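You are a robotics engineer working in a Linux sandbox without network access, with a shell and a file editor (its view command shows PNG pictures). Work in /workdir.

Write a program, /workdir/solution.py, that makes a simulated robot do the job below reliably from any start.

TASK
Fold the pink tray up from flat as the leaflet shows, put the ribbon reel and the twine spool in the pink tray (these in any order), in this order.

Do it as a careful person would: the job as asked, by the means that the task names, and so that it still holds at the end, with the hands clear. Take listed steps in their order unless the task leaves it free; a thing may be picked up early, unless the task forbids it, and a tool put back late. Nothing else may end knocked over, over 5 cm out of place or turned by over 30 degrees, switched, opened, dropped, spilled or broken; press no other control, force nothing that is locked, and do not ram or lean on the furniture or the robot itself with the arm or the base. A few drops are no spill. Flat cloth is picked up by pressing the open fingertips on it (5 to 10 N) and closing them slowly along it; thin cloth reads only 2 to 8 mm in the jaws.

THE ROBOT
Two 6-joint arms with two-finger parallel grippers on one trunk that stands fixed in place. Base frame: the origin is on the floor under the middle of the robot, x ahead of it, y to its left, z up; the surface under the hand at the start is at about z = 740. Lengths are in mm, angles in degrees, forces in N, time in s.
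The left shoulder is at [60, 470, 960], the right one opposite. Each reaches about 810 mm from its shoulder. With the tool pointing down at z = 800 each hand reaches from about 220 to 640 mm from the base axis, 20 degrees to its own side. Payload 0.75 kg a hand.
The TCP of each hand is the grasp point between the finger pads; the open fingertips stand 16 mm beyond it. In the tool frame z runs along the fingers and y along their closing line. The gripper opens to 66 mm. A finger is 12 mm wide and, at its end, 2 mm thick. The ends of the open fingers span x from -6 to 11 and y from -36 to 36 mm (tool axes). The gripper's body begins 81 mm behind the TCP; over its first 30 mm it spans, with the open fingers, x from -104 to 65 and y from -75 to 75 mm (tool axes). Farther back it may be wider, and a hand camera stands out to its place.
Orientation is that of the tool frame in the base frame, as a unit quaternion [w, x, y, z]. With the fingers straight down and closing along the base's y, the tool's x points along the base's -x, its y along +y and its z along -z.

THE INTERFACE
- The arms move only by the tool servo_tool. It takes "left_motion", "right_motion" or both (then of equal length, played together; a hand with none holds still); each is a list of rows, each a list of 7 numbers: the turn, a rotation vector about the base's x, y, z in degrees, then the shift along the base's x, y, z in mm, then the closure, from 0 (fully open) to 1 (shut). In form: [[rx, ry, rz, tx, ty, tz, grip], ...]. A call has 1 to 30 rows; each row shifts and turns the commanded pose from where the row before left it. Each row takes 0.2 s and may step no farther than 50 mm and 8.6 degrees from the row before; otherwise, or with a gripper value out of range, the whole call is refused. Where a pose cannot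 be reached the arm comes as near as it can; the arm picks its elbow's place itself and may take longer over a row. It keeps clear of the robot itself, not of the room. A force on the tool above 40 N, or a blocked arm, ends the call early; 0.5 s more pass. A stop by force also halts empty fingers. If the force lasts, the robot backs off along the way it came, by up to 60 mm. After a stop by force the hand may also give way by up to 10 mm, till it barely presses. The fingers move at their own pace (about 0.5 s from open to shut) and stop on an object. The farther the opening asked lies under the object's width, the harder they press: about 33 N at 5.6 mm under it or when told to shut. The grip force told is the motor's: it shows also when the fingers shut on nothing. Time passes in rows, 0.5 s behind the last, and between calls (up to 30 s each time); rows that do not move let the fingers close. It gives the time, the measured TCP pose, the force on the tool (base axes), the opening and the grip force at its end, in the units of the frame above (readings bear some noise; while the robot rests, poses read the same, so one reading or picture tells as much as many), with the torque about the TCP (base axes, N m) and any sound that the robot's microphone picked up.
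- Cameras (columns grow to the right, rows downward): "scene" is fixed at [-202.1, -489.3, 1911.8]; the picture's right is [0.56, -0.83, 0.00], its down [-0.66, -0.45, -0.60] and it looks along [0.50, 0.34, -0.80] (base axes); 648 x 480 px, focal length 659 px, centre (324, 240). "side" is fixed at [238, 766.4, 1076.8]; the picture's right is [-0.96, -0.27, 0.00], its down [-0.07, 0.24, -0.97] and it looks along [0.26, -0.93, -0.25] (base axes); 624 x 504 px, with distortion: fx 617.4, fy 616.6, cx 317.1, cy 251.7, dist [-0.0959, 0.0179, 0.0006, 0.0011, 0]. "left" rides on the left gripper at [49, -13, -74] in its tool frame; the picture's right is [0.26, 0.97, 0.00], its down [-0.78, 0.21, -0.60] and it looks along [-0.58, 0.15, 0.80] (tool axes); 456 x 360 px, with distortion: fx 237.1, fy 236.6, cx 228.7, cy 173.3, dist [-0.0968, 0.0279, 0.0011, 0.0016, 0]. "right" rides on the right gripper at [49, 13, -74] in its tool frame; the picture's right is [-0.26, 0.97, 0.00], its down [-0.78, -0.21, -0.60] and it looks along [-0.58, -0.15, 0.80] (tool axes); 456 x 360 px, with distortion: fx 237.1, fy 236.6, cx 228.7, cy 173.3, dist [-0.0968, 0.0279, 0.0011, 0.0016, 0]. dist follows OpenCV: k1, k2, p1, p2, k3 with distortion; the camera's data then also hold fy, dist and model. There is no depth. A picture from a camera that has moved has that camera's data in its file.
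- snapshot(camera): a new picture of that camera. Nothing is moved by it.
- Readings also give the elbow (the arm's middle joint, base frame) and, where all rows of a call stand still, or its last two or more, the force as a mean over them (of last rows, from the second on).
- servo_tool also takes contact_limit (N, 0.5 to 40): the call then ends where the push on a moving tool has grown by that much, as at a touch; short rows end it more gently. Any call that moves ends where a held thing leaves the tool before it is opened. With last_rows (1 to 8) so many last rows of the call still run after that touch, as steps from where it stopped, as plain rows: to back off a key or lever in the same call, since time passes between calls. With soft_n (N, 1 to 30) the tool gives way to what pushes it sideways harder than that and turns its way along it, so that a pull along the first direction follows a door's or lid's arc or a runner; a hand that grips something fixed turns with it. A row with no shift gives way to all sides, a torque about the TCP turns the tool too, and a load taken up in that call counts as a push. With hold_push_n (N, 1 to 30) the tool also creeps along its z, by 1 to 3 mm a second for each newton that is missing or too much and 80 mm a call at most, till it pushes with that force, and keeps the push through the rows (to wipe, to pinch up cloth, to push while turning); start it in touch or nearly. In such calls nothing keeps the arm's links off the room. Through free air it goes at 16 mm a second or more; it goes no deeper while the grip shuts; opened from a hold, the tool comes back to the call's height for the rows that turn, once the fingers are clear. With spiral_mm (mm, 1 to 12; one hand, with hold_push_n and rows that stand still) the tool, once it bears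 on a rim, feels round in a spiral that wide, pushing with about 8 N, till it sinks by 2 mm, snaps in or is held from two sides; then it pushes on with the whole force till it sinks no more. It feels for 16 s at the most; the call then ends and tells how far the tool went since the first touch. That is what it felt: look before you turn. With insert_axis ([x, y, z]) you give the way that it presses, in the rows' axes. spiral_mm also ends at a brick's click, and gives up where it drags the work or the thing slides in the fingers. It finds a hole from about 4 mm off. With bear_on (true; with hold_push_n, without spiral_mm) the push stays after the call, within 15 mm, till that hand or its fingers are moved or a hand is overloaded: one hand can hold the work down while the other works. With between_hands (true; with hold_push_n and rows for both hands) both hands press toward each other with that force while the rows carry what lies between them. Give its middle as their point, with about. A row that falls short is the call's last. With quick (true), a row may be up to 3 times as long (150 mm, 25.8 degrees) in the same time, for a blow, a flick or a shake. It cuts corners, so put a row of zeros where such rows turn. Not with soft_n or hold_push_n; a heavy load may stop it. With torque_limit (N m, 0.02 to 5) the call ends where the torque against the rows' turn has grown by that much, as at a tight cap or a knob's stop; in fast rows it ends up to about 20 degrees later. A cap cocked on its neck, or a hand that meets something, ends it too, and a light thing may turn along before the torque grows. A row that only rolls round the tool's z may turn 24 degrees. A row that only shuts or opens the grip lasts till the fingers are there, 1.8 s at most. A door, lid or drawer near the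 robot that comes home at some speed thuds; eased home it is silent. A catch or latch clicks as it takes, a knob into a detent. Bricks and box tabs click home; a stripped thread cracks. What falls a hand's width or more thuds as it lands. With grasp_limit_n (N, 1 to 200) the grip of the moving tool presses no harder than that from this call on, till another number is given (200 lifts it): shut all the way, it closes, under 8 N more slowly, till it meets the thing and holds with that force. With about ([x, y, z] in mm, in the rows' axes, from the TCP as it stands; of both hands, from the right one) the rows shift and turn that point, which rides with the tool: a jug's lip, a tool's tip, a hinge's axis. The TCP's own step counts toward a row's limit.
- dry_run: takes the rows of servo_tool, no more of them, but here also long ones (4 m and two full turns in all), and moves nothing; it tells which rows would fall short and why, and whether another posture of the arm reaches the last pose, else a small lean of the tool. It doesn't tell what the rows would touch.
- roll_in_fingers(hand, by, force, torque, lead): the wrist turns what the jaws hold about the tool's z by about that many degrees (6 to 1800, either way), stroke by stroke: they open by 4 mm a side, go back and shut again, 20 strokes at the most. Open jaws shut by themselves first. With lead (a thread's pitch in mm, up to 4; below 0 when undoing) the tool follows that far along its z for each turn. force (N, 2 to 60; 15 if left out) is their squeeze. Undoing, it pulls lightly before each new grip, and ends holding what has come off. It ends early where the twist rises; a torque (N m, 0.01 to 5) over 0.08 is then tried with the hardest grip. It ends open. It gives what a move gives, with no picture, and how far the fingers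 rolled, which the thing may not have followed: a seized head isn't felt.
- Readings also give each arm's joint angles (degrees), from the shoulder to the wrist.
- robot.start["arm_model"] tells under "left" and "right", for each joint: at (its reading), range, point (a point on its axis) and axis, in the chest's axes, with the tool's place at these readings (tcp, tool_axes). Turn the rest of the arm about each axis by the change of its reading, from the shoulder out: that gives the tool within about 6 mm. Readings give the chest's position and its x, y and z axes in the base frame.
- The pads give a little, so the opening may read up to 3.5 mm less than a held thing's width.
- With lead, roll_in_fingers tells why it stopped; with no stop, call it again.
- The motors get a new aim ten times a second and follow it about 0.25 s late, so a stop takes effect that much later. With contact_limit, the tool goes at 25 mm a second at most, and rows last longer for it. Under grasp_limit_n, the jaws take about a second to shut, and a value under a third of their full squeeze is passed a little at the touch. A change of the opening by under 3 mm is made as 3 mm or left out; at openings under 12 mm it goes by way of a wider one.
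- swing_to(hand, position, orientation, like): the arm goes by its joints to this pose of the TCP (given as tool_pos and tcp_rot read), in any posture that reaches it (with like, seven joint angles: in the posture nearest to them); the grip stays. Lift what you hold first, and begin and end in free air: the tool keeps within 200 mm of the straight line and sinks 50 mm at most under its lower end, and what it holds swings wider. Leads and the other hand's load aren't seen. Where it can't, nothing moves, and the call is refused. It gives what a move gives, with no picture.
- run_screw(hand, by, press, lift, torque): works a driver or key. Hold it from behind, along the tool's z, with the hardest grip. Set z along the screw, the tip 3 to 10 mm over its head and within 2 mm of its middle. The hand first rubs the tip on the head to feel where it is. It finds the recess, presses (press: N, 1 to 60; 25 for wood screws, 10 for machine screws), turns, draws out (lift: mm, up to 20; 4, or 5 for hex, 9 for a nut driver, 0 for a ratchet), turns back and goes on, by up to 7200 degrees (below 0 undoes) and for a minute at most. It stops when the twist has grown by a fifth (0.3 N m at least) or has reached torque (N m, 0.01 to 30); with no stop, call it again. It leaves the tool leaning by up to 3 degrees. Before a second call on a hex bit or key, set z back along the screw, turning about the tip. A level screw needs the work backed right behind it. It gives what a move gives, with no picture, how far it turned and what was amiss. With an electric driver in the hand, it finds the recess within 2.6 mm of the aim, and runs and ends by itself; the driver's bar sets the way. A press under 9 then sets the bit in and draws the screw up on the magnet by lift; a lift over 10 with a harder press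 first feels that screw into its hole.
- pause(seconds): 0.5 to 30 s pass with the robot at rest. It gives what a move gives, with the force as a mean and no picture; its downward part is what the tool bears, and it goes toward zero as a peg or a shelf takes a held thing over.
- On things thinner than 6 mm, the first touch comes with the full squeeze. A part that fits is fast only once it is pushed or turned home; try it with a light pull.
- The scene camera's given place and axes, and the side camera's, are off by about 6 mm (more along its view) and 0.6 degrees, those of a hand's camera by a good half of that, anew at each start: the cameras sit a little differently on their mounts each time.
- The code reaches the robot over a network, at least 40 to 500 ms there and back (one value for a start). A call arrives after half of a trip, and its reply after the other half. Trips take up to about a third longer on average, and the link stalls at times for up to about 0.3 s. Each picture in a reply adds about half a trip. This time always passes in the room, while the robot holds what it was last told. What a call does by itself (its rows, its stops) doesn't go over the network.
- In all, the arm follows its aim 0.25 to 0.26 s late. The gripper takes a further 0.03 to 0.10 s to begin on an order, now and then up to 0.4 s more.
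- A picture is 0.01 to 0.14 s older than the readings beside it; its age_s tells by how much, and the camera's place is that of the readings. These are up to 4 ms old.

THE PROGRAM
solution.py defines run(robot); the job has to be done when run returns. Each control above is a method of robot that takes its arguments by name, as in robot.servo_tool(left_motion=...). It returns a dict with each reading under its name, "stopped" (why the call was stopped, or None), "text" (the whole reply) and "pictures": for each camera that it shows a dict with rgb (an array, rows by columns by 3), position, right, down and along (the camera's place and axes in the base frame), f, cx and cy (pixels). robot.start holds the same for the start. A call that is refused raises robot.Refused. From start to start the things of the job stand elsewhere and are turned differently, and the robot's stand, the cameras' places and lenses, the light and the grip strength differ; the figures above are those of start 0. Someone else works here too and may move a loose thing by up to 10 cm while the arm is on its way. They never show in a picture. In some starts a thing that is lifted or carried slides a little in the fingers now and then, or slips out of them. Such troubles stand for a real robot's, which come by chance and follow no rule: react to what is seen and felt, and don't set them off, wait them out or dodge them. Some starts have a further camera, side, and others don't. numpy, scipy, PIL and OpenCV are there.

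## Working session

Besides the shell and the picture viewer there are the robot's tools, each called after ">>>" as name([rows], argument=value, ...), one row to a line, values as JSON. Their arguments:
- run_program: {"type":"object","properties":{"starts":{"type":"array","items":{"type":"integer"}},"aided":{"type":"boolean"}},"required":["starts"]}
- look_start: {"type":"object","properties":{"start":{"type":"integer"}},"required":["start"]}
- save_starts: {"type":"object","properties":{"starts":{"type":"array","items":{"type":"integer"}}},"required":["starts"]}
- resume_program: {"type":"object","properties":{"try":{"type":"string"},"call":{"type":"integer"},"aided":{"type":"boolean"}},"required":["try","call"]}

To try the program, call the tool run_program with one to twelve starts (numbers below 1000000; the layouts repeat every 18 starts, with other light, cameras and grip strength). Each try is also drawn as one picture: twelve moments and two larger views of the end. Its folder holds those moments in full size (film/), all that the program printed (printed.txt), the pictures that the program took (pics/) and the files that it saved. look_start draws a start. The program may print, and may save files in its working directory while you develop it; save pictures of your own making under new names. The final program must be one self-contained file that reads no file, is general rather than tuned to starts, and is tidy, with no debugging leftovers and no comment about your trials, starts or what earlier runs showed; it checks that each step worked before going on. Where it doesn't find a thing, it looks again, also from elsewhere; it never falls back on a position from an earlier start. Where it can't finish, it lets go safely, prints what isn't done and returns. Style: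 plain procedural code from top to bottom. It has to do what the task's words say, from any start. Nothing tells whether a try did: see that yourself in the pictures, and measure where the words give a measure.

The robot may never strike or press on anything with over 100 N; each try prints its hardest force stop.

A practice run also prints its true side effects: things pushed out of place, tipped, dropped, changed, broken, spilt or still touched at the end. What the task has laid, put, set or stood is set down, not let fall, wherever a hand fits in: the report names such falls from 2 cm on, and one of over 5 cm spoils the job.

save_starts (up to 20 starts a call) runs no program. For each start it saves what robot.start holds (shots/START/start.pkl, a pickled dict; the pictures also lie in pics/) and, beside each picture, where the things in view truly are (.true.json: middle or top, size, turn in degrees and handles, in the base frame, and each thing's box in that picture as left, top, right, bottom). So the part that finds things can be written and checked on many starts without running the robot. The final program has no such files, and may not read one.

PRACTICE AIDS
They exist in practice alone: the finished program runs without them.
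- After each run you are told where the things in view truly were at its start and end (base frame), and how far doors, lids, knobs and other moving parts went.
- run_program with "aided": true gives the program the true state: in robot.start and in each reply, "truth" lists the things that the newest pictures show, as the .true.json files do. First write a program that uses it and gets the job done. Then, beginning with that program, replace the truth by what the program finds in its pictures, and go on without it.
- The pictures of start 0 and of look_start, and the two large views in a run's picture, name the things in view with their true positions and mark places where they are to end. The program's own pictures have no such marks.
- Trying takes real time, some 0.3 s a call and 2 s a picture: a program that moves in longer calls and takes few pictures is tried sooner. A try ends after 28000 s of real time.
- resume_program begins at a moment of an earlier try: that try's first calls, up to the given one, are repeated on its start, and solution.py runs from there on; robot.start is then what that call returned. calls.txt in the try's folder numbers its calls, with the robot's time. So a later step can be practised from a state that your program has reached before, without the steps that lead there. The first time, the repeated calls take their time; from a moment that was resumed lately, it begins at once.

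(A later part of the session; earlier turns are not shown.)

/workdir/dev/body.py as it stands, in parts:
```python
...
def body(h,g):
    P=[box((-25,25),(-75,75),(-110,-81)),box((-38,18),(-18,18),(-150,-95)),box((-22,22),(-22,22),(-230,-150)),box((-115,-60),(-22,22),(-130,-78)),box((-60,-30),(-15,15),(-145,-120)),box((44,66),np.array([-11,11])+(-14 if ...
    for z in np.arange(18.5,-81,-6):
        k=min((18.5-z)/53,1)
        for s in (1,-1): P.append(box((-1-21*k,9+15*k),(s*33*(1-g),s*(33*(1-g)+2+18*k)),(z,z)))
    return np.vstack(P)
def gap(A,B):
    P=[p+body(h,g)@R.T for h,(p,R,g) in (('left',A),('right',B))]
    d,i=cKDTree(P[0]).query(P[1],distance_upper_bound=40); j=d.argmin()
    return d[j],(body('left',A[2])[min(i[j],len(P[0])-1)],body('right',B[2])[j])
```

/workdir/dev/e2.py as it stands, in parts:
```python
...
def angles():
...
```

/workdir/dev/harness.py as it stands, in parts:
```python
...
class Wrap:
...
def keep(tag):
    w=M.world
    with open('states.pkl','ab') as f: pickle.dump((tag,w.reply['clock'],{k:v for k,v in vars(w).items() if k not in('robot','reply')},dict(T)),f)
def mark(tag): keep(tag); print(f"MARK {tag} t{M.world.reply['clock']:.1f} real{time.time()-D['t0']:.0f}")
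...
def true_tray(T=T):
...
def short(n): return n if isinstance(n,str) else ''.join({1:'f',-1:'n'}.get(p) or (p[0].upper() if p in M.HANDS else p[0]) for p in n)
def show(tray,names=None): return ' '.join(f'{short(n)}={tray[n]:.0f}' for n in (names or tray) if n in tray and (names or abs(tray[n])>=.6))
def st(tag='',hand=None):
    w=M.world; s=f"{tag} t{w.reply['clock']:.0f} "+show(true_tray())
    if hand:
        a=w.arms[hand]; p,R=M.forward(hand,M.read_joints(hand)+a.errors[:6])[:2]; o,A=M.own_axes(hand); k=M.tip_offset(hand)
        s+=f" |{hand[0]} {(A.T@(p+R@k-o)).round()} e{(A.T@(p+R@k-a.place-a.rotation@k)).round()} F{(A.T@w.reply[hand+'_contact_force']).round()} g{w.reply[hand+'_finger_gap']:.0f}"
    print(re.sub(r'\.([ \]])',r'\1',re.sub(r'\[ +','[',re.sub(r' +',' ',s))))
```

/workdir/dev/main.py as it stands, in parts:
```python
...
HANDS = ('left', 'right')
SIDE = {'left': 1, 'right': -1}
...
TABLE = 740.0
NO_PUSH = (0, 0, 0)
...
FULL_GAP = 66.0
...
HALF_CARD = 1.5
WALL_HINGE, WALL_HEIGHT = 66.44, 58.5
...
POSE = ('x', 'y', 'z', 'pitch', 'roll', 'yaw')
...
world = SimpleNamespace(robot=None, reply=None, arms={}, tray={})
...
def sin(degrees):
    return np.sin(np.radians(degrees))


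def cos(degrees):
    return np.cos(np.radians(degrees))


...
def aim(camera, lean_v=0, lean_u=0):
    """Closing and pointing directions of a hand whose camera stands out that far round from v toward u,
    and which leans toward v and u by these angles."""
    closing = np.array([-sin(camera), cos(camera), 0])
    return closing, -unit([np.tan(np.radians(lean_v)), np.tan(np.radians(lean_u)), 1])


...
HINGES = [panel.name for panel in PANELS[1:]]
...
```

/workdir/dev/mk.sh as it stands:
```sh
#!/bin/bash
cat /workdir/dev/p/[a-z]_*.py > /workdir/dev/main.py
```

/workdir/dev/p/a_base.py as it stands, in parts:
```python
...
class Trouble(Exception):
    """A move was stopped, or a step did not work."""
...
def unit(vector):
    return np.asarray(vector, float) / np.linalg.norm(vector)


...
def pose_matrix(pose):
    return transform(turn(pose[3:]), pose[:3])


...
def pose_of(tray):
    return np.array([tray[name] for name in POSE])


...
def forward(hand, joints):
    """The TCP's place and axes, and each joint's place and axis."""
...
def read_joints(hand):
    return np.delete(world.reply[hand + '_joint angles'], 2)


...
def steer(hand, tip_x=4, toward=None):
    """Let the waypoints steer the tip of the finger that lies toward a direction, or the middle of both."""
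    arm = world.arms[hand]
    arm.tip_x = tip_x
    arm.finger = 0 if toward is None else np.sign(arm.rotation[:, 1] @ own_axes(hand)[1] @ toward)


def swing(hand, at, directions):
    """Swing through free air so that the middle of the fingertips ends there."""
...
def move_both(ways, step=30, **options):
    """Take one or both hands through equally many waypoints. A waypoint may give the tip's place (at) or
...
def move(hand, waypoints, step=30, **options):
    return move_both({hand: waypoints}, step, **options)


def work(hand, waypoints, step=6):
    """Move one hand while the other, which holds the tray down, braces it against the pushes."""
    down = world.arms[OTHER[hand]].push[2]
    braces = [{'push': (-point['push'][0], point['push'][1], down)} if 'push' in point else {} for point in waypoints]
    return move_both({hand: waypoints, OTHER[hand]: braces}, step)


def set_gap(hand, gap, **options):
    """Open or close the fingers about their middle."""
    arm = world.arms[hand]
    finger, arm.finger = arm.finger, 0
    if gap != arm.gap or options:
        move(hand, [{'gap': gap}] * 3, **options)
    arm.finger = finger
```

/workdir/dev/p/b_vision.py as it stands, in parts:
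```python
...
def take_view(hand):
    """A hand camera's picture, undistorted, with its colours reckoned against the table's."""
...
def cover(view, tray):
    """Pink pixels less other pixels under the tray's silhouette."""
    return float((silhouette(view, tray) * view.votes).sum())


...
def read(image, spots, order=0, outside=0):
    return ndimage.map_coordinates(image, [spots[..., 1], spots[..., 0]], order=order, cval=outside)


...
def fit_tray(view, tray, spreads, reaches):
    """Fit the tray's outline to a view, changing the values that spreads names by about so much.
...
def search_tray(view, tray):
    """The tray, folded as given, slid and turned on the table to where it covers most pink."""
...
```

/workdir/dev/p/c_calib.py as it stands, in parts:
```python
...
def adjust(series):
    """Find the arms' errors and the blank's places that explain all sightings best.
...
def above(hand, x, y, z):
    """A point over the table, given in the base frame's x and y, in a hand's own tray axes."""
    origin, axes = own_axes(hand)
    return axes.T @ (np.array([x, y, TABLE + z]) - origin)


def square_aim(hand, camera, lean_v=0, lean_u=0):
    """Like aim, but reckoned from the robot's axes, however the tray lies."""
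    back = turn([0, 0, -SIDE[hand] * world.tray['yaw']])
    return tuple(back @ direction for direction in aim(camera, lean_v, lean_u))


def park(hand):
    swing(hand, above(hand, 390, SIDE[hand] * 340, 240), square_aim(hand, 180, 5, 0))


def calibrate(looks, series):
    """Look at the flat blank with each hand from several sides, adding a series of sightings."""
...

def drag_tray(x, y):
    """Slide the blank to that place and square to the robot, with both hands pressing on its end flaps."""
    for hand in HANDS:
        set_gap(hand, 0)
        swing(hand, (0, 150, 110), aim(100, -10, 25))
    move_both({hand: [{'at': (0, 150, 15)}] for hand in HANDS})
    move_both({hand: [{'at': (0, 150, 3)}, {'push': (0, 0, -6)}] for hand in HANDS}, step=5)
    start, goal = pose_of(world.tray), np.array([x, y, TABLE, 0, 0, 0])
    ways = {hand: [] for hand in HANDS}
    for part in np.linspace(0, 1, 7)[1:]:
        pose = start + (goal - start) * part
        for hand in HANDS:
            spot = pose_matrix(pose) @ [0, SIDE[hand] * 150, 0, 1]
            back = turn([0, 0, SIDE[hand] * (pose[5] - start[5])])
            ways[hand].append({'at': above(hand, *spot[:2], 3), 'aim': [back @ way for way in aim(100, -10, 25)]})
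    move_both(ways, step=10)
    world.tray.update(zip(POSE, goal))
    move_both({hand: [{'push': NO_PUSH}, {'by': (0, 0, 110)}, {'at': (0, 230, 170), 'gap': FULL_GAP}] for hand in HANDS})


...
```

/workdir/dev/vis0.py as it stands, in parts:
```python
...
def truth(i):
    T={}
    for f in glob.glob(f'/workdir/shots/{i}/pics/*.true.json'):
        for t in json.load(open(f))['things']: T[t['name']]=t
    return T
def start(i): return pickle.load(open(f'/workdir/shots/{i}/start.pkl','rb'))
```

```bash
cd /workdir; cat dev/e2.py; cat dev/offline.py dev/rep.py dev/m.py dev/body.py dev/vis0.py; ls runs | tail -20
```

```text
import numpy as np, pickle, json, cv2, os, re, glob
from kin import *
import body
np.set_printoptions(precision=1,suppress=True,linewidth=200)
H=('left','right')
class S: pass
CAL={9:{'left':np.array([2.01,-0.86,1.39,-2.83,-3.27,-1.21]),'right':np.array([-2.39,-0.96,0.46,6.35,1.11,-2.37])}}
KP=np.array([85,210,210,30,65,10.4])
def trail(h,q,s):
    G=gravity(h,q); return np.array([0,.106,.13,.45,.15,0])*G-[0,.09,0,0,0,0]-(np.array([.23,.24,.35,.1,.11,.39])+np.array([0,.046,.016,0,0,0])*abs(G))*s
LO=np.array([-175,-104,2,-175,-105,-175]); HI=np.array([175,70,178,175,126,175])
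class A: pass
def joints(h): return np.delete(S.r[h+'_joint angles'],2)
def true(h): return fk6(h,joints(h)+S.a[h].cal)[:2]
def init(rb,cal):
    S.rb=rb; S.r=rb.start; S.n=0; S.truth={}; upd(S.r); S.a={h:A() for h in H}; S.F=None; S.log=[]
    for h,a in S.a.items():
        a.cal=CAL[cal][h]; a.q=joints(h)+a.cal; a.p,a.R=true(h); a.g=0.; a.f=np.zeros(3); a.s=np.zeros(6); a.give=np.zeros(6); a.tip=np.array([4,0,18.5]); a.cmd=None
def save(n='state'): pickle.dump((S.a,S.truth,S.F),open(n+'.pkl','wb')); pickle.dump(S.log,open('log.pkl','wb')); print('SAVED',n,'t',S.r['clock'],'q2max',round(S.q2)); S.q2=0
def load(run,n='state'): S.a,S.truth,S.F=pickle.load(open(glob.glob(f'/workdir/runs/{run}*/{n}.pkl')[0],'rb')); upd(S.r)
def keep():
    with open('states.pkl','ab') as f: pickle.dump((S.r['clock'],S.a,S.truth,S.F),f)
def resume(rb,run,cal=9):
    init(rb,cal); f=open(glob.glob(f'/workdir/runs/{run}*/states.pkl')[0],'rb')
    while True:
        try: e=pickle.load(f)
        except EOFError: break
        if e[0]<=S.r['clock']+.3: S.a,S.truth,S.F=e[1:]
    upd(S.r)
def upd(r):
    for t in r.get('truth',[]): S.truth[t['name'].replace('pink tray ','')]=t
    if 'left_tool_pos' in r: S.r=r
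def tframe():
    t=S.truth['pink tray']; a=t['yaw']; a=a if a>0 else a+180
    return np.array(t['centre'][:2]+[740.]),Rz(a-90),a-90
def frame(): return S.F or tframe()
def fix(): S.F=tframe()
def W(x,y,z): c,F,_=frame(); return c+F@np.array([x,y,z],float)
def V(x,y,z): return frame()[1]@np.array([x,y,z],float)
def Lc(p): c,F,_=frame(); return F.T@(np.array(p)-c)
def T(hd,tilt,roll=0): return tool(frame()[2]+hd,tilt,roll)
def frm(y,z):
    z=unit(z); y=unit(np.array(y)-z*(np.array(y)@z)); return frame()[1]@np.array([np.cross(y,z),y,z]).T
def angles():
    o={}
    for n,t in S.truth.items():
        if 'now' not in t: continue
        k=n.split(); flip=S.truth['pink tray']['yaw']<0
        sd={'right':'L','left':'R'} if not flip else {'right':'R','left':'L'}
        fb={'front':'f','back':'n'} if not flip else {'front':'n','back':'f'}
        if k[1]=='wall' and k[0] in fb: o[fb[k[0]]]=t['now']
        elif k[-1]=='ear': o['e'+sd[k[0]]+fb[k[1]]]=t['now']
        else: o[sd[k[0]]+{'outer':'o','wall':'t','inner':'i'}[k[1]]]=t['now']
    return o
def tipnow(h): p,R=true(h); return p+R@S.a[h].tip
def tipdes(h): a=S.a[h]; return a.p+a.R@a.tip
def force(h): return np.array(S.r[h+'_contact_force'])@frame()[1]
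def st(tag='',hands=H):
    a=angles(); t=S.truth['pink tray']
    s=f"{tag} t{S.r['clock']:.0f} @{t['centre'][0]:.0f},{t['centre'][1]:.0f},{t['centre'][2]:.0f} y{t['yaw']:.0f}"+(f" t{t['tilt']} " if t['tilt'] else ' ')+' '.join(f'{k}={a[k]:.0f}' for k in sorted(a) if abs(a[k])>=.6)
    for h in hands:
        s+=f" |{h[0]} {Lc(tipnow(h)).round()} e{frame()[1].T@(tipnow(h)-tipdes(h))} F{force(h).round()}"+(f" g{S.r[h+'_finger_gap']}" if .3<S.r[h+'_finger_gap']<65 else '')
    if S.r.get('stopped'): s+=' STOP '+S.r['stopped'][:70]
    for k in S.r:
        if 'sound' in k or 'hear' in k: s+=f' {k}: {S.r[k]}'
    print(re.sub(r'\.([ \]])',r'\1',re.sub(r'\[ +','[',re.sub(r' +',' ',s))))
def snap(*cams):
    out=[]
    for c in cams:
        r=S.rb.snapshot(camera=c); upd(r); out.append(r['pictures'][c])
        S.n+=1; pickle.dump((r['pictures'][c],S.r,S.truth,c),open(f'snap{S.n:03d}_{c}.pkl','wb'))
    return out
def near(h,p,R,q0):
    s=ik(h,p,R)
    if not s: raise ValueError(f'{h} cannot reach {p}')
    return min([q0+wrap(q-q0) for q in s],key=lambda q:np.abs(q-q0).sum()+1000*((q<LO)|(q>HI)).sum())
def swing(h,p,R,branch=None):
    a=S.a[h]; p=np.array(p)-R@a.tip
    q=min(ik(h,p,R),key=lambda q:abs(q[3])+.3*abs(q[5])+1000*((q<LO)|(q>HI)).sum()) if branch is None else ik(h,p,R)[branch]
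    a.s=np.sign(q-a.q); qc=q-a.cal-trail(h,q,a.s); a.cmd=fk6(h,qc)[:2]
    upd(S.rb.swing_to(hand=h,position=[float(x) for x in a.cmd[0]],orientation=matq(a.cmd[1]),like=[float(x) for x in np.insert(qc,2,0)]))
    a.p,a.R,a.q,a.f,a.give=p,R,q,np.zeros(3),np.zeros(6)
    keep()
    if abs(joints(h)+a.cal-q).max()>3: print('swing',h,q.round(),(joints(h)+a.cal).round())
def wp(p=None,R=None,g=None,f=None,d=None): return dict(p=p,R=R,g=g,f=f,d=d)
def go(left=None,right=None,step=25,turn=7,**kw):
    ways={h:([w] if isinstance(w,dict) else w) for h,w in (('left',left),('right',right)) if w is not None}
    cur={h:(tipdes(h),S.a[h].R,S.a[h].g,S.a[h].f) for h in ways}; rows={h:[] for h in ways}; worst=(99,0)
    for i in range(max(len(w) for w in ways.values())):
        tg={}
        for h in ways:
            w=ways[h][i] if i<len(ways[h]) else wp(); t=[cur[h][k] if w[n] is None else w[n] for k,n in enumerate('pRgf')]
            if w['d'] is not None: t[0]=t[0]+w['d']
            tg[h]=t
        rv={h:Rot.from_matrix(tg[h][1]@cur[h][1].T).as_rotvec() for h in ways}
        n=max(1,int(np.ceil(max(max(np.linalg.norm(tg[h][0]-cur[h][0])/step,np.degrees(np.linalg.norm(rv[h]))/turn,np.linalg.norm(tg[h][3]-cur[h][3])/6,abs(tg[h][2]-cur[h][2])*8*abs(getattr(S.a[h],'side',0))) for h in ways)-1e-6)))
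        for h in ways:
            a=S.a[h]
            for k in range(1,n+1):
                t=cur[h][0]+(tg[h][0]-cur[h][0])*k/n; a.R=Rot.from_rotvec(rv[h]*k/n).as_matrix()@cur[h][1]; a.f=cur[h][3]+(tg[h][3]-cur[h][3])*k/n; a.g=tg[h][2]; sd=getattr(a,'side',0)
                if sd: a.g=cur[h][2]+(tg[h][2]-cur[h][2])*k/n; a.tip=np.array([a.tip[0],sd*(33*(1-a.g)+1),18.5])
                a.p=t-a.R@a.tip
                q=near(h,a.p,a.R,a.q); _,_,pts,ax=fk6(h,q)
                if abs(q-a.q).max()>25 or (q<LO).any() or (q>HI).any(): print('WARN joints',h,q,a.q)
                give=np.degrees(np.cross(ax,t-pts)@a.f/1000/KP)
                a.s=np.clip((q-a.q)/.06,-1,1); a.q=q; a.give=give
                qc=q-a.cal+give-trail(h,q,a.s); c=fk6(h,qc)[:2]; S.q2=max(getattr(S,'q2',0),qc[1])
                rows[h].append([float(x) for x in np.r_[np.degrees(Rot.from_matrix(c[1]@a.cmd[1].T).as_rotvec()),c[0]-a.cmd[0],a.g].round(4)]); a.cmd=c
        cur=tg
        d,w=body.gap(*[(S.a[h].p,S.a[h].R,S.a[h].g) for h in H])
        if d<worst[0]: worst=(d,w)
    if worst[0]<12: print('CLOSE',worst)
    N=len(next(iter(rows.values())))
    for i in range(0,N,30):
        upd(S.rb.servo_tool(**{h+'_motion':r[i:i+30] for h,r in rows.items()},**kw))
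        S.log.append(({h:(a.cmd,a.q,a.give,a.s,a.f,a.tip,a.cal) for h,a in S.a.items()},{k:v for k,v in S.r.items() if k not in('truth','pictures')}))
        keep()
        for l in S.r['text'].split('\n'):
            if re.search('click|sound|heard|thud',l): print('HEARD',l)
        if S.r['stopped']: st('!!'); print(S.r['stopped']); raise RuntimeError('stopped')
        m=[l for l in S.r['text'].split('\n') if re.search('short|reach|near as|clear of',l)]
        if m: print('TEXT',m); st('!!'); raise RuntimeError('short')
    return True
def low(R): return np.array([4,34*(1 if R[2,1]<0 else -1),18.5])
import sys; sys.path.insert(0,'/workdir/dev')
from harness import *
import cv2
def loadview(f,arms=None):
    d=pickle.load(open(f,'rb')); h=d['cam']
    class RB:
        def snapshot(s,camera): return {'pictures':{h:d['pic']}}
    M.world.robot=RB(); M.world.reply=d['reply']; M.world.arms=arms or d['arms']; M.world.tray=d['tray']
    return M.take_view(h),d
def draw(v,tray,k=1.5):
    im=cv2.resize(v.rgb[...,::-1].clip(0,255).astype(np.uint8),None,fx=k,fy=k,interpolation=cv2.INTER_CUBIC)
    P=M.sample_points(v,tray,M.RIMS)
    for a in M.pixels(v,P[P[:,2]>25]):
        if abs(a).max()<3000: cv2.circle(im,tuple(((a+.5)*k).astype(int)),1,(255,0,0),-1)
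    for a in M.find_edges(v,tray,3)[1]: cv2.circle(im,tuple(((a+.5)*k).astype(int)),1,(0,255,0),-1)
    return im
def sheet(ims,cols,f='/workdir/tmp/a.png'):
    ims=list(ims)
    while len(ims)%cols: ims.append(ims[0]*0)
    cv2.imwrite(f,np.vstack([np.hstack(ims[i:i+cols]) for i in range(0,len(ims),cols)]))
import sys; sys.path.insert(0,'/workdir/dev')
from harness import *
run,t0,t1=sys.argv[1],float(sys.argv[2]),float(sys.argv[3])
f=open(glob.glob(f'/workdir/runs/{run}/replies.pkl')[0],'rb')
while True:
    try: name,r,t,arms,tray=pickle.load(f)
    except EOFError: break
    if not t0<=r['clock']<=t1: continue
    s=f"{name[:5]} {r['clock']:.1f} {show(true_tray(t))}"
    for h in sys.argv[4:] or M.HANDS:
        a=arms[h]; p,R=M.forward(h,np.delete(r[h+'_joint angles'],2)+a.errors[:6])[:2]; k=[a.tip_x,a.finger*(a.gap/2+1),18.5]
        s+=f" |{h[0]} {(p+R@k-[0,0,740]).round()} e{(p+R@k-a.place-a.rotation@k).round()} F{np.round(r[h+'_contact_force'])} g{r[h+'_finger_gap']:.0f}"
    print(re.sub(r'\.([ \]])',r'\1',re.sub(r'\[ +','[',re.sub(r' +',' ',s))),*[l for l in r['text'].split('\n') if re.search('short|reach|stopped|heard',l)])
#!/usr/bin/env python3
"""montage: m.py run cols scale name[:x0,y0,x1,y1] ..."""
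import sys,cv2,glob,numpy as np
run=glob.glob(f'/workdir/runs/{sys.argv[1]}*')[0]; cols=int(sys.argv[2]); w=int(sys.argv[3]); ims=[]
for a in sys.argv[4:]:
    n,*crop=a.split(':')
    for f in sorted(glob.glob(f'{run}/pics/{n}.png') or glob.glob(f'{run}/{n}.png') or glob.glob(f'{run}/{n}.jpg')):
        im=cv2.imread(f)
        if crop:
            x0,y0,x1,y1=map(int,crop[0].split(',')); im=im[y0:y1,x0:x1]
        s=min(w/im.shape[1],w*.79/im.shape[0])
        im=cv2.resize(im,None,fx=s,fy=s,interpolation=cv2.INTER_CUBIC if s>1 else cv2.INTER_AREA)
        c=np.zeros((int(w*.79)+1,w+1,3),np.uint8); c[:im.shape[0],:im.shape[1]]=im
        cv2.putText(c,f.split('/')[-1][:-4],(4,16),0,.55,(0,255,255),1); ims.append(c)
while len(ims)%cols: ims.append(ims[0]*0)
cv2.imwrite('/workdir/tmp/a.png',np.vstack([np.hstack(ims[i:i+cols]) for i in range(0,len(ims),cols)]))
import numpy as np
from scipy.spatial import cKDTree
def box(x,y,z,s=7):
    g=[np.linspace(a,b,max(2,int(abs(b-a)/s)+1)) for a,b in (x,y,z)]
    return np.stack(np.meshgrid(*g),-1).reshape(-1,3)
def body(h,g):
    P=[box((-25,25),(-75,75),(-110,-81)),box((-38,18),(-18,18),(-150,-95)),box((-22,22),(-22,22),(-230,-150)),box((-115,-60),(-22,22),(-130,-78)),box((-60,-30),(-15,15),(-145,-120)),box((44,66),np.array([-11,11])+(-14 if h=='left' else 14),(-93,-71))]
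    for z in np.arange(18.5,-81,-6):
        k=min((18.5-z)/53,1)
        for s in (1,-1): P.append(box((-1-21*k,9+15*k),(s*33*(1-g),s*(33*(1-g)+2+18*k)),(z,z)))
    return np.vstack(P)
def gap(A,B):
    P=[p+body(h,g)@R.T for h,(p,R,g) in (('left',A),('right',B))]
    d,i=cKDTree(P[0]).query(P[1],distance_upper_bound=40); j=d.argmin()
    return d[j],(body('left',A[2])[min(i[j],len(P[0])-1)],body('right',B[2])[j])
import numpy as np, cv2, pickle, json, glob
from kin import *
def camR(c):
    M=np.array([c['right'],c['down'],c['along']],float).T
    u,_,v=np.linalg.svd(M); return u@v
def proj(c,P,R=None,t=None):
    R=camR(c) if R is None else R; t=np.array(c['position']) if t is None else t
    q=(np.asarray(P,float)-t)@R; x=q[...,0]/q[...,2]; y=q[...,1]/q[...,2]
    if 'dist' in c:
        k1,k2,p1,p2,k3=c['dist']; r=x*x+y*y; s=1+r*(k1+r*(k2+r*k3))
        x,y=x*s+2*p1*x*y+p2*(r+2*x*x),y*s+p1*(r+2*y*y)+2*p2*x*y
    return np.stack([c['f']*x+c['cx'],c.get('fy',c['f'])*y+c['cy']],-1)
def truth(i):
    T={}
    for f in glob.glob(f'/workdir/shots/{i}/pics/*.true.json'):
        for t in json.load(open(f))['things']: T[t['name']]=t
    return T
def start(i): return pickle.load(open(f'/workdir/shots/{i}/start.pkl','rb'))
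026_start9
027_start9
028_start9
029_start9
030_start9
031_start9
032_start9
033_start9
034_start9
035_start9
036_start9
037_start9
038_start9
039_start9
040_start9
041_start9
042_start1
042_start16
042_start4
042_start9
```

View /workdir/start0/pics/000_scene.png

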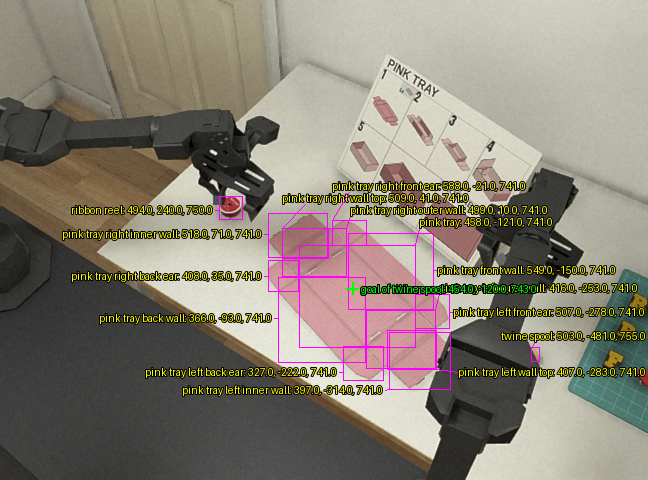

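```bash
cd /workdir/dev; cat > /tmp/l.py <<'E'
import sys; sys.path.insert(0,'/workdir/dev')
from vis0 import *
for i in range(18):
    T=truth(i); t=T['pink tray']; y=t['yaw']; y=y-90 if y>0 else y+90
    s=start(i)
    print(i,np.round(t['centre'][:2]),round(y),'reel',np.round(T['ribbon reel']['centre'][:2]) if 'ribbon reel' in T else None,'spool',np.round(T['twine spool']['centre'][:2]) if 'twine spool' in T else None,[ (k,np.round(v['centre'])) for k,v in T.items() if not k.startswith(('pink','ribbon','twine'))], 'L',np.round(s['left_tool_pos']),'R',np.round(s['right_tool_pos']), list(s['pictures']))
E
python3 /tmp/l.py; cat /workdir/shots/0/pics/000_scene.true.json | head -c 1500
```

```text
0 [ 458. -121.] -17 reel [494. 240.] spool [ 503. -481.] [] L [ 346.   72. 1012.] R [ 439. -409. 1057.] ['scene', 'right', 'left', 'side']
1 [ 480. -112.] -7 reel [473. 233.] spool [ 505. -408.] [] L [343.  80. 964.] R [ 391. -292. 1030.] ['scene', 'right', 'left', 'side']
2 [357.  17.] -24 reel [393. 383.] spool [ 383. -289.] [] L [ 350.  230. 1053.] R [ 394. -133.  967.] ['scene', 'right', 'left', 'side']
3 [402. -27.] 21 reel [446. 265.] spool [ 444. -412.] [] L [338. 104. 993.] R [ 365. -202. 1022.] ['scene', 'right', 'left', 'side']
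4 [318. -91.] 22 reel [405. 260.] spool [ 386. -366.] [] L [ 351.   41. 1005.] R [ 374. -259. 1066.] ['scene', 'right', 'left', 'side']
5 [410. -66.] -35 reel [476. 237.] spool [ 511. -417.] [] L [346.  71. 975.] R [ 360. -212. 1023.] ['scene', 'right', 'left', 'side']
6 [375. -11.] -25 reel [388. 372.] spool [ 420. -331.] [] L [ 319.  156. 1066.] R [ 368. -197. 1033.] ['scene', 'right', 'left', 'side']
7 [421. -36.] -23 reel [538. 351.] spool [ 472. -345.] [] L [ 327.  136. 1045.] R [ 358. -216. 1053.] ['scene', 'right', 'left', 'side']
8 [ 429. -105.] 30 reel [548. 305.] spool [ 587. -405.] [] L [ 338.  104. 1046.] R [ 347. -276. 1052.] ['scene', 'right', 'left', 'side']
9 [352.  71.] -7 reel [463. 372.] spool [ 458. -329.] [] L [ 320.  150. 1057.] R [ 333. -118.  993.] ['scene', 'right', 'left', 'side']
10 [371. -73.] -5 reel [426. 382.] spool [ 479. -343.] [] L [333. 118. 981.] R [ 351. -228. 1051.] ['scene', 'right', 'left', 'side']
11 [ 477. -116.] -13 reel [484. 250.] spool [ 469. -401.] [('foam sticker f', array([ 590., -573.,  754.]))] L [ 278.   81. 1057.] R [ 397. -335.  968.] ['scene', 'right', 'left', 'side']
12 [377. -37.] 2 reel [474. 338.] spool [ 550. -386.] [('card tray leaflet', array([703., -66., 873.]))] L [ 275.   92. 1063.] R [ 410. -240.  986.] ['scene', 'right', 'left', 'side']
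13 [335.  66.] -6 reel [416. 378.] spool [ 423. -276.] [] L [ 408.  298. 1063.] R [342. -85. 988.] ['scene', 'right', 'left', 'side']
14 [319. -85.] 16 reel [376. 326.] spool [ 388. -372.] [] L [ 286.   40. 1039.] R [ 355. -220. 1036.] ['scene', 'right', 'left', 'side']
15 [458.  30.] -6 reel [488. 401.] spool [ 502. -284.] [] L [381. 169. 985.] R [343. -78. 965.] ['scene', 'right', 'left', 'side']
16 [ 433. -200.] 26 reel [430. 251.] spool [ 428. -477.] [('foam sticker f', array([ 540., -623.,  754.]))] L [ 287.   36. 1069.] R [ 373. -400. 1073.] ['scene', 'right', 'left', 'side']
17 [384. -17.] 19 reel [462. 222.] spool [ 535. -433.] [] L [ 343.   82. 1001.] R [ 450. -263.  980.] ['scene', 'right', 'left', 'side']
{"time_s": 0.0, "things": [{"name": "pink tray", "centre": [458.0, -121.0, 741.0], "size": [216.0, 133.0, 3.0], "yaw": 73.0, "tilt": 0, "foot_top_z": [740.0, 743.0], "box": [299, 245, 415, 347]}, {"name": "ribbon reel", "centre": [494.0, 240.0, 750.0], "size": [52.0, 52.0, 20.0], "yaw": -106.0, "tilt": 0, "foot_top_z": [740.0, 760.0], "box": [219, 196, 242, 219]}, {"name": "pink tray inside", "top": [454.0, -120.0, 743.0], "size": [172.0, 106.0], "yaw": 73.0}, {"name": "twine spool", "centre": [503.0, -481.0, 755.0], "size": [40.0, 40.0, 30.0], "yaw": 95.0, "tilt": 0, "foot_top_z": [740.0, 770.0], "box": [531, 347, 539, 361]}, {"name": "pink tray right back ear", "centre": [408.0, 35.0, 741.0], "handles": [[419.0, 58.0, 741.0]], "moves": "turns", "axis": [0.95, -0.3, 0.0], "pivot": [397.0, 8.0, 741.0], "now": 0.0, "shut_open": [90.0, 0.0], "box": [268, 260, 298, 291]}, {"name": "pink tray back wall", "centre": [366.0, -93.0, 741.0], "moves": "turns", "axis": [0.3, 0.95, 0.0], "pivot": [394.0, -101.0, 741.0], "now": 0.0, "shut_open": [90.0, 0.0], "box": [278,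 277, 365, 362]}, {"name": "pink tray right outer wall", "centre": [499.0, 10.0, 741.0], "moves": "turns", "axis": [0.95, -0.3, 0.0], "pivot": [490.0, -18.0, 741.0], "now": 0.0, "shut_open": [90.0, 0.0], "box": [282, 228, 346, 276]}, {"name": "pink tray right wall top", "centre": [509.0, 41.0, 741.0], "moves": "turns", "axis": [0.95, -0.3, 0.0], "pivot": [507.0, 37.0, 741.0], "now": 0.0, "shut_open": [90.0, 0.0], "box": [2
```

```bash
cd /workdir/dev/p; python3 - <<'E'
s=open('c_calib.py').read()
i=s.index('def drag_tray'); 
s=s[:i].rstrip()+'\n'
open('c_calib.py','w').write(s)
E
cat > d_fold.py <<'E'


# ---------------------------------------------------------------- looking at the tray and moving it

FROM_END = ((0, 160, 140), (90, 0, -10))
FROM_FRONT = ((-40, 180, 90), (180, 0, 10))
NEARLY = dict(zip(POSE, (8, 8, 2, 0.5, 0.5, 3)))


def measure(view, tray, ranges):
    """Fit the tray's place, and the hinges that ranges names, each within its range."""
    for _ in range(2):
        for name, (low, high) in ranges.items():
            trials = [{**tray, name: angle} for angle in np.arange(low, high + 1, 4)]
            tray = max(trials, key=lambda trial: cover(view, trial) - abs(trial[name] - world.tray[name]))
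        tray, _, match = fit_tray(view, {**tray, 'z': TABLE, 'pitch': 0, 'roll': 0},
                                  {**NEARLY, **dict.fromkeys(HINGES, 4), **dict.fromkeys(ranges, 12)}, (16, 10, 6, 4, 3))
    return tray, match


def look(hand, post, ranges):
    """Note the tray's place and the hinge angles that ranges names; where it isn't made out, look from higher up."""
    for rise in (0, 60, 120):
        set_gap(hand, FULL_GAP)
        swing(hand, np.add(post[0], (0, 0, rise)), aim(*post[1]))
        view = take_view(hand)
        tray, match = measure(view, world.tray, ranges)
        if match < 0.6:
            tray, match = max((tray, match), measure(view, search_tray(view, tray), ranges), key=lambda fit: fit[1])
        if match >= 0.5:
            world.tray.update({name: tray[name] for name in ('x', 'y', 'yaw', *ranges)})
            return
    raise Trouble('the tray was not made out')


def drag_tray(x, y):
    """Slide the blank to that place and square to the robot, with both hands pressing on its end flaps."""
    spots = {hand: np.clip(above(hand, 385, SIDE[hand] * 150, 3), (-30, 130, 3), (30, 200, 3)) for hand in HANDS}
    for hand in HANDS:
        set_gap(hand, 0)
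        swing(hand, spots[hand] + (0, 0, 130), square_aim(hand, 100, 0, 20))
    move_both({hand: [{'at': spots[hand] + (0, 0, 12)}] for hand in HANDS})
    move_both({hand: [{'at': spots[hand]}, {'push': (0, 0, -11)}] for hand in HANDS}, step=5)
    start, goal = pose_of(world.tray), np.array([x, y, TABLE, 0, 0, 0])
    ways = {}
    for hand in HANDS:
        spot = [*spots[hand] * (1, SIDE[hand], 1), 1]
        path = [above(hand, *(pose_matrix(pose) @ spot)[:2], 3) for pose in np.linspace(start, goal, 7)]
        pull = (path[-1] - path[0]) * 3 / max(np.linalg.norm(path[-1] - path[0]), 10)
        ways[hand] = [{'at': point, 'push': pull - (0, 0, 11)} for point in path]
    move_both(ways, step=10)
    world.tray.update(zip(POSE, goal))
    move_both({hand: [{'push': NO_PUSH}, {'by': (0, 0, 110)}, {'at': (0, 260, 190), 'gap': FULL_GAP}] for hand in HANDS})


def bring_tray(x, y):
    """Drag the blank till it is seen to lie at that place, square to the robot."""
    for _ in range(4):
        look('right', FROM_END, {})
        if abs(world.tray['x'] - x) < 10 and abs(world.tray['y'] - y) < 12 and abs(world.tray['yaw']) < 4:
            return
        drag_tray(x, y)
    raise Trouble('the blank did not slide into place')


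def hold(hand, v, u, lean, force):
    """Press the tray's floor to the table with a hand's shut fingers."""
    set_gap(hand, 0)
    swing(hand, (v, u, 140), aim(270, 0, lean))
    steer(hand, -1)
    move(hand, [{'at': (v, u, 12)}])
    move(hand, [{'at': (v, u, 3)}, {'push': (0, 0, -force)}], step=5)


def stand_off(hand):
    """Lift a hand out of the tray and take it to its own side."""
    steer(hand)
    move(hand, [{'push': NO_PUSH}, {'by': (0, 0, 110)}, {'at': (0, 260, 190)}])


# ---------------------------------------------------------------- the side walls

def spokes(out, angle):
    """The directions along and across a flap that lay toward out and is raised by that angle."""
    up = np.array([0, 0, 1])
    return out * cos(angle) + up * sin(angle), up * cos(angle) - out * sin(angle)


def bending(angle, rest):
    """A crease's moment, as the degrees of pure springing that would give as much: it yields from some 13 degrees on."""
    return min(angle - rest, 0.44 * angle + 7.3)


def nudge(hand, pivot, out, length, tilt, angles, press, spring):
    """Raise a flap that lies too low to get under: press a fingertip against its edge and carry that up by friction."""
    rest, top = angles[0], angles[-1]
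    height = length * sin(rest)

    def edge(angle):
        along, across = spokes(out, angle)
        return pivot + length * along - HALF_CARD * across - min(height, 12) * spokes(out, 90 - tilt)[0]

    first, down = edge(rest), np.array([0, 0, -4.0 * (height < 12)])
    move(hand, [{'at': first + 6 * out + (0, 0, 10)}])
    way = [{'at': first + 5 * out + (0, 0, 4)}, {'at': first + 5 * out}, {'push': down},
           {'at': first + 2 * out, 'push': down - 2 * out}, {'at': first - out, 'push': down - 3 * out},
           {'push': down - 0.7 * press * out}, {'push': down - press * out}, {}, {},
           {'push': down / 2 - press * out}, {'push': -press * out}]
    for angle in angles[1:]:
        along, across = spokes(out, angle)
        way.append({'at': edge(angle), 'push': spring * bending(angle, rest) / length * across - press * along})
    work(hand, way)
    work(hand, [{'at': edge(top) + 10 * spokes(out, top)[0], 'push': NO_PUSH}, {'at': edge(top) + 18 * spokes(out, top)[0]}], step=12)
    move(hand, [{'by': (0, 0, 50)}])


def wall_aim(side, angle):
    """The aim of the hand that pushes a side wall which stands at that angle."""
    return aim(90, side * np.interp(angle, (40, 130), (8, 30)), np.interp(angle, (30, 90), (0, 20)))


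def sweep_wall(hand, side, u, top, seconds):
    """Push a side wall round to that angle with the outer fingertip, and keep it there so long."""
    out, rest = np.array([side, 0, 0]), world.tray['wall', side]
    pivot = np.array([side * WALL_HINGE, u, HALF_CARD])

    def pushing(angle, moment):
        along, across = spokes(out, angle)
        pointing = wall_aim(side, angle)[1] * (1, 0, 1)
        tip = pivot + WALL_HEIGHT * along - HALF_CARD * across + 12 * (unit(pointing) if angle < 74 else -along)
        press = np.interp(angle, (rest, rest + 5), (2, 5)) * np.interp(angle, (40, 70), (1, 0))
        return {'at': tip, 'aim': wall_aim(side, angle),
                'push': 4.5 * moment / np.interp(angle, (70, 90), (58, 46.5)) * across - press * along}

    way = [pushing(angle, bending(angle, rest)) for angle in np.linspace(rest, top, int((top - rest) / 3) + 2)]
    swing(hand, way[0]['at'] - 25 * out + (0, 0, 90), way[0]['aim'])
    steer(hand, 4, out)
    move(hand, [{'at': way[0]['at'] + 10 * out + (0, 0, 30)}, {'at': way[0]['at'] + 8 * out}])
    work(hand, way)
    world.reply = world.robot.pause(seconds=seconds)
    work(hand, [pushing(angle, max(angle - 90, 0)) for angle in np.arange(top - 6, 71, -6)])
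    move(hand, [{'by': (0, 0, 70)}])


def wall_hinges(side, hand):
    return {('wall', side): (-4, 120), ('ear', side, hand): (-60, 20)}


def fold_wall(side):
    """Fold a side wall well past upright, so that it springs back to about upright."""
    hand, name, out = 'right', ('wall', side), np.array([side, 0, 0])
    look(hand, FROM_END, wall_hinges(side, hand))
    stand_off(hand)
    u = min(90, 85 + world.tray['y'])
    hold('left', -30 * side, 40 - u, 25, 21)
    for _ in range(7):
        look(hand, FROM_END, wall_hinges(side, hand))
        rest = max(world.tray[name], 0)
        if rest > 82:
            stand_off(hand)
            stand_off('left')
            return
        if rest > 11:
            sweep_wall(hand, side, u, 150, 30)
            world.tray[name] = 88
        else:
            swing(hand, (side * 100, u, 90), wall_aim(side, 0))
            steer(hand, 4, out)
            nudge(hand, np.array([side * WALL_HINGE, u, HALF_CARD]), out, WALL_HEIGHT, 8, np.arange(rest, rest + 34, 1.5), 10, 4.5)
    raise Trouble('a side wall did not stay up')


def begin(robot):
    world.robot, world.reply = robot, robot.start
    world.tray = {**dict(zip(POSE, (400, 0, TABLE, 0, 0, 0))), **dict.fromkeys(HINGES, 0)}
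    for hand in HANDS:
        joints = read_joints(hand)
        place, rotation = forward(hand, joints)[:2]
        world.arms[hand] = SimpleNamespace(errors=np.zeros(12), joints=joints, place=place, rotation=rotation, push=np.zeros(3),
                                           sent=(place, rotation), gap=FULL_GAP, tip_x=4, finger=0, balance=None,
                                           brightest=0, fingertips=None)
E
cd ..; ./mk.sh
cat >> harness.py <<'E'

import body
def instrument():
    """print looks against the truth, and warn when the hands come close"""
    look=M.look; measure=M.measure; last={}
    def measure2(v,t,r):
        o=measure(v,t,r); last['m']=o[1]; last['t']=o[0]; return o
    def look2(hand,post,ranges):
        look(hand,post,ranges); t=true_tray(); w=M.world.tray
        print(f" look v{D['n']} t{M.world.reply['clock']:.0f} m{last['m']:.2f} z{last['t']['z']-740:.1f} ",' '.join(f"{short(n)}={w[n]:.0f}/{t.get(n,np.nan):.0f}" for n in ('x','y','yaw',*ranges)),'|',show({k:v for k,v in t.items() if k not in('x','y','yaw',*ranges)}))
    M.look=look2; M.measure=measure2
    row=M.row; mb=M.move_both; close={}
    def row2(hand,state,rot):
        o=row(hand,state,rot); close.setdefault(hand,[]).append((M.world.arms[hand].place,rot,1-state[3]/66))
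        q=M.world.arms[hand].joints
        if (q<M.JOINT_LOW+3).any() or (q>M.JOINT_HIGH-3).any() or q[4]<12: last['q']=(hand,q)
        return o
    def mb2(ways,step=30,**kw):
        close.clear(); last.pop('q',None)
        try: return mb(ways,step,**kw)
        finally:
            t=time.process_time()
            if 'q' in last: print('  JOINT',*last['q'])
            if close and not D.get('fast'):
                n=min(len(v) for v in close.values()); worst=(99,)
                for i in sorted({n-1,n//2}):
                    P=[close[h][i] if h in close else (M.world.arms[h].place,M.world.arms[h].rotation,1-M.world.arms[h].gap/66) for h in M.HANDS]
                    if np.linalg.norm(P[0][0]-P[1][0])<260: worst=min(worst,body.gap(*P),key=lambda e:e[0])
                if worst[0]<10: print('  CLOSE',round(worst[0]),*worst[1])
    M.row=row2; M.move_both=mb2
def traced(name,hand_arg=0):
    f=getattr(M,name)
    def g(*a,**k):
        try: return f(*a,**k)
        finally: st(' '+name,a[hand_arg] if a and a[hand_arg] in M.HANDS else None); keep(name)
    setattr(M,name,g)
E
cat > /workdir/solution.py <<'E'
import sys; sys.path.insert(0,'/workdir/dev')
from harness import *
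def run(robot):
    M.begin(Wrap(robot)); w=M.world; series=[]; instrument()
    for n in ('hold',): traced(n)
    for h in M.HANDS: M.park(h); M.take_view(h)
    M.calibrate(M.FIRST_LOOKS,series); print(len(series[-1]),M.pose_of(w.tray),show(true_tray())); mark('cal1')
    x=np.clip(w.tray['x']-10,335,385)
    M.drag_tray(x,0); M.bring_tray(x,0); M.park('right'); mark('drag')
    M.calibrate(M.CLOSE_LOOKS,series); print(len(series[-1]),M.adjust(series),M.pose_of(w.tray),show(true_tray())); mark('cal2')
    M.fold_wall(M.FAR); mark('far')
    M.bring_tray(385,0); mark('drag2')
    M.fold_wall(M.NEAR); mark('near')
E
```

```text
(no output)
```

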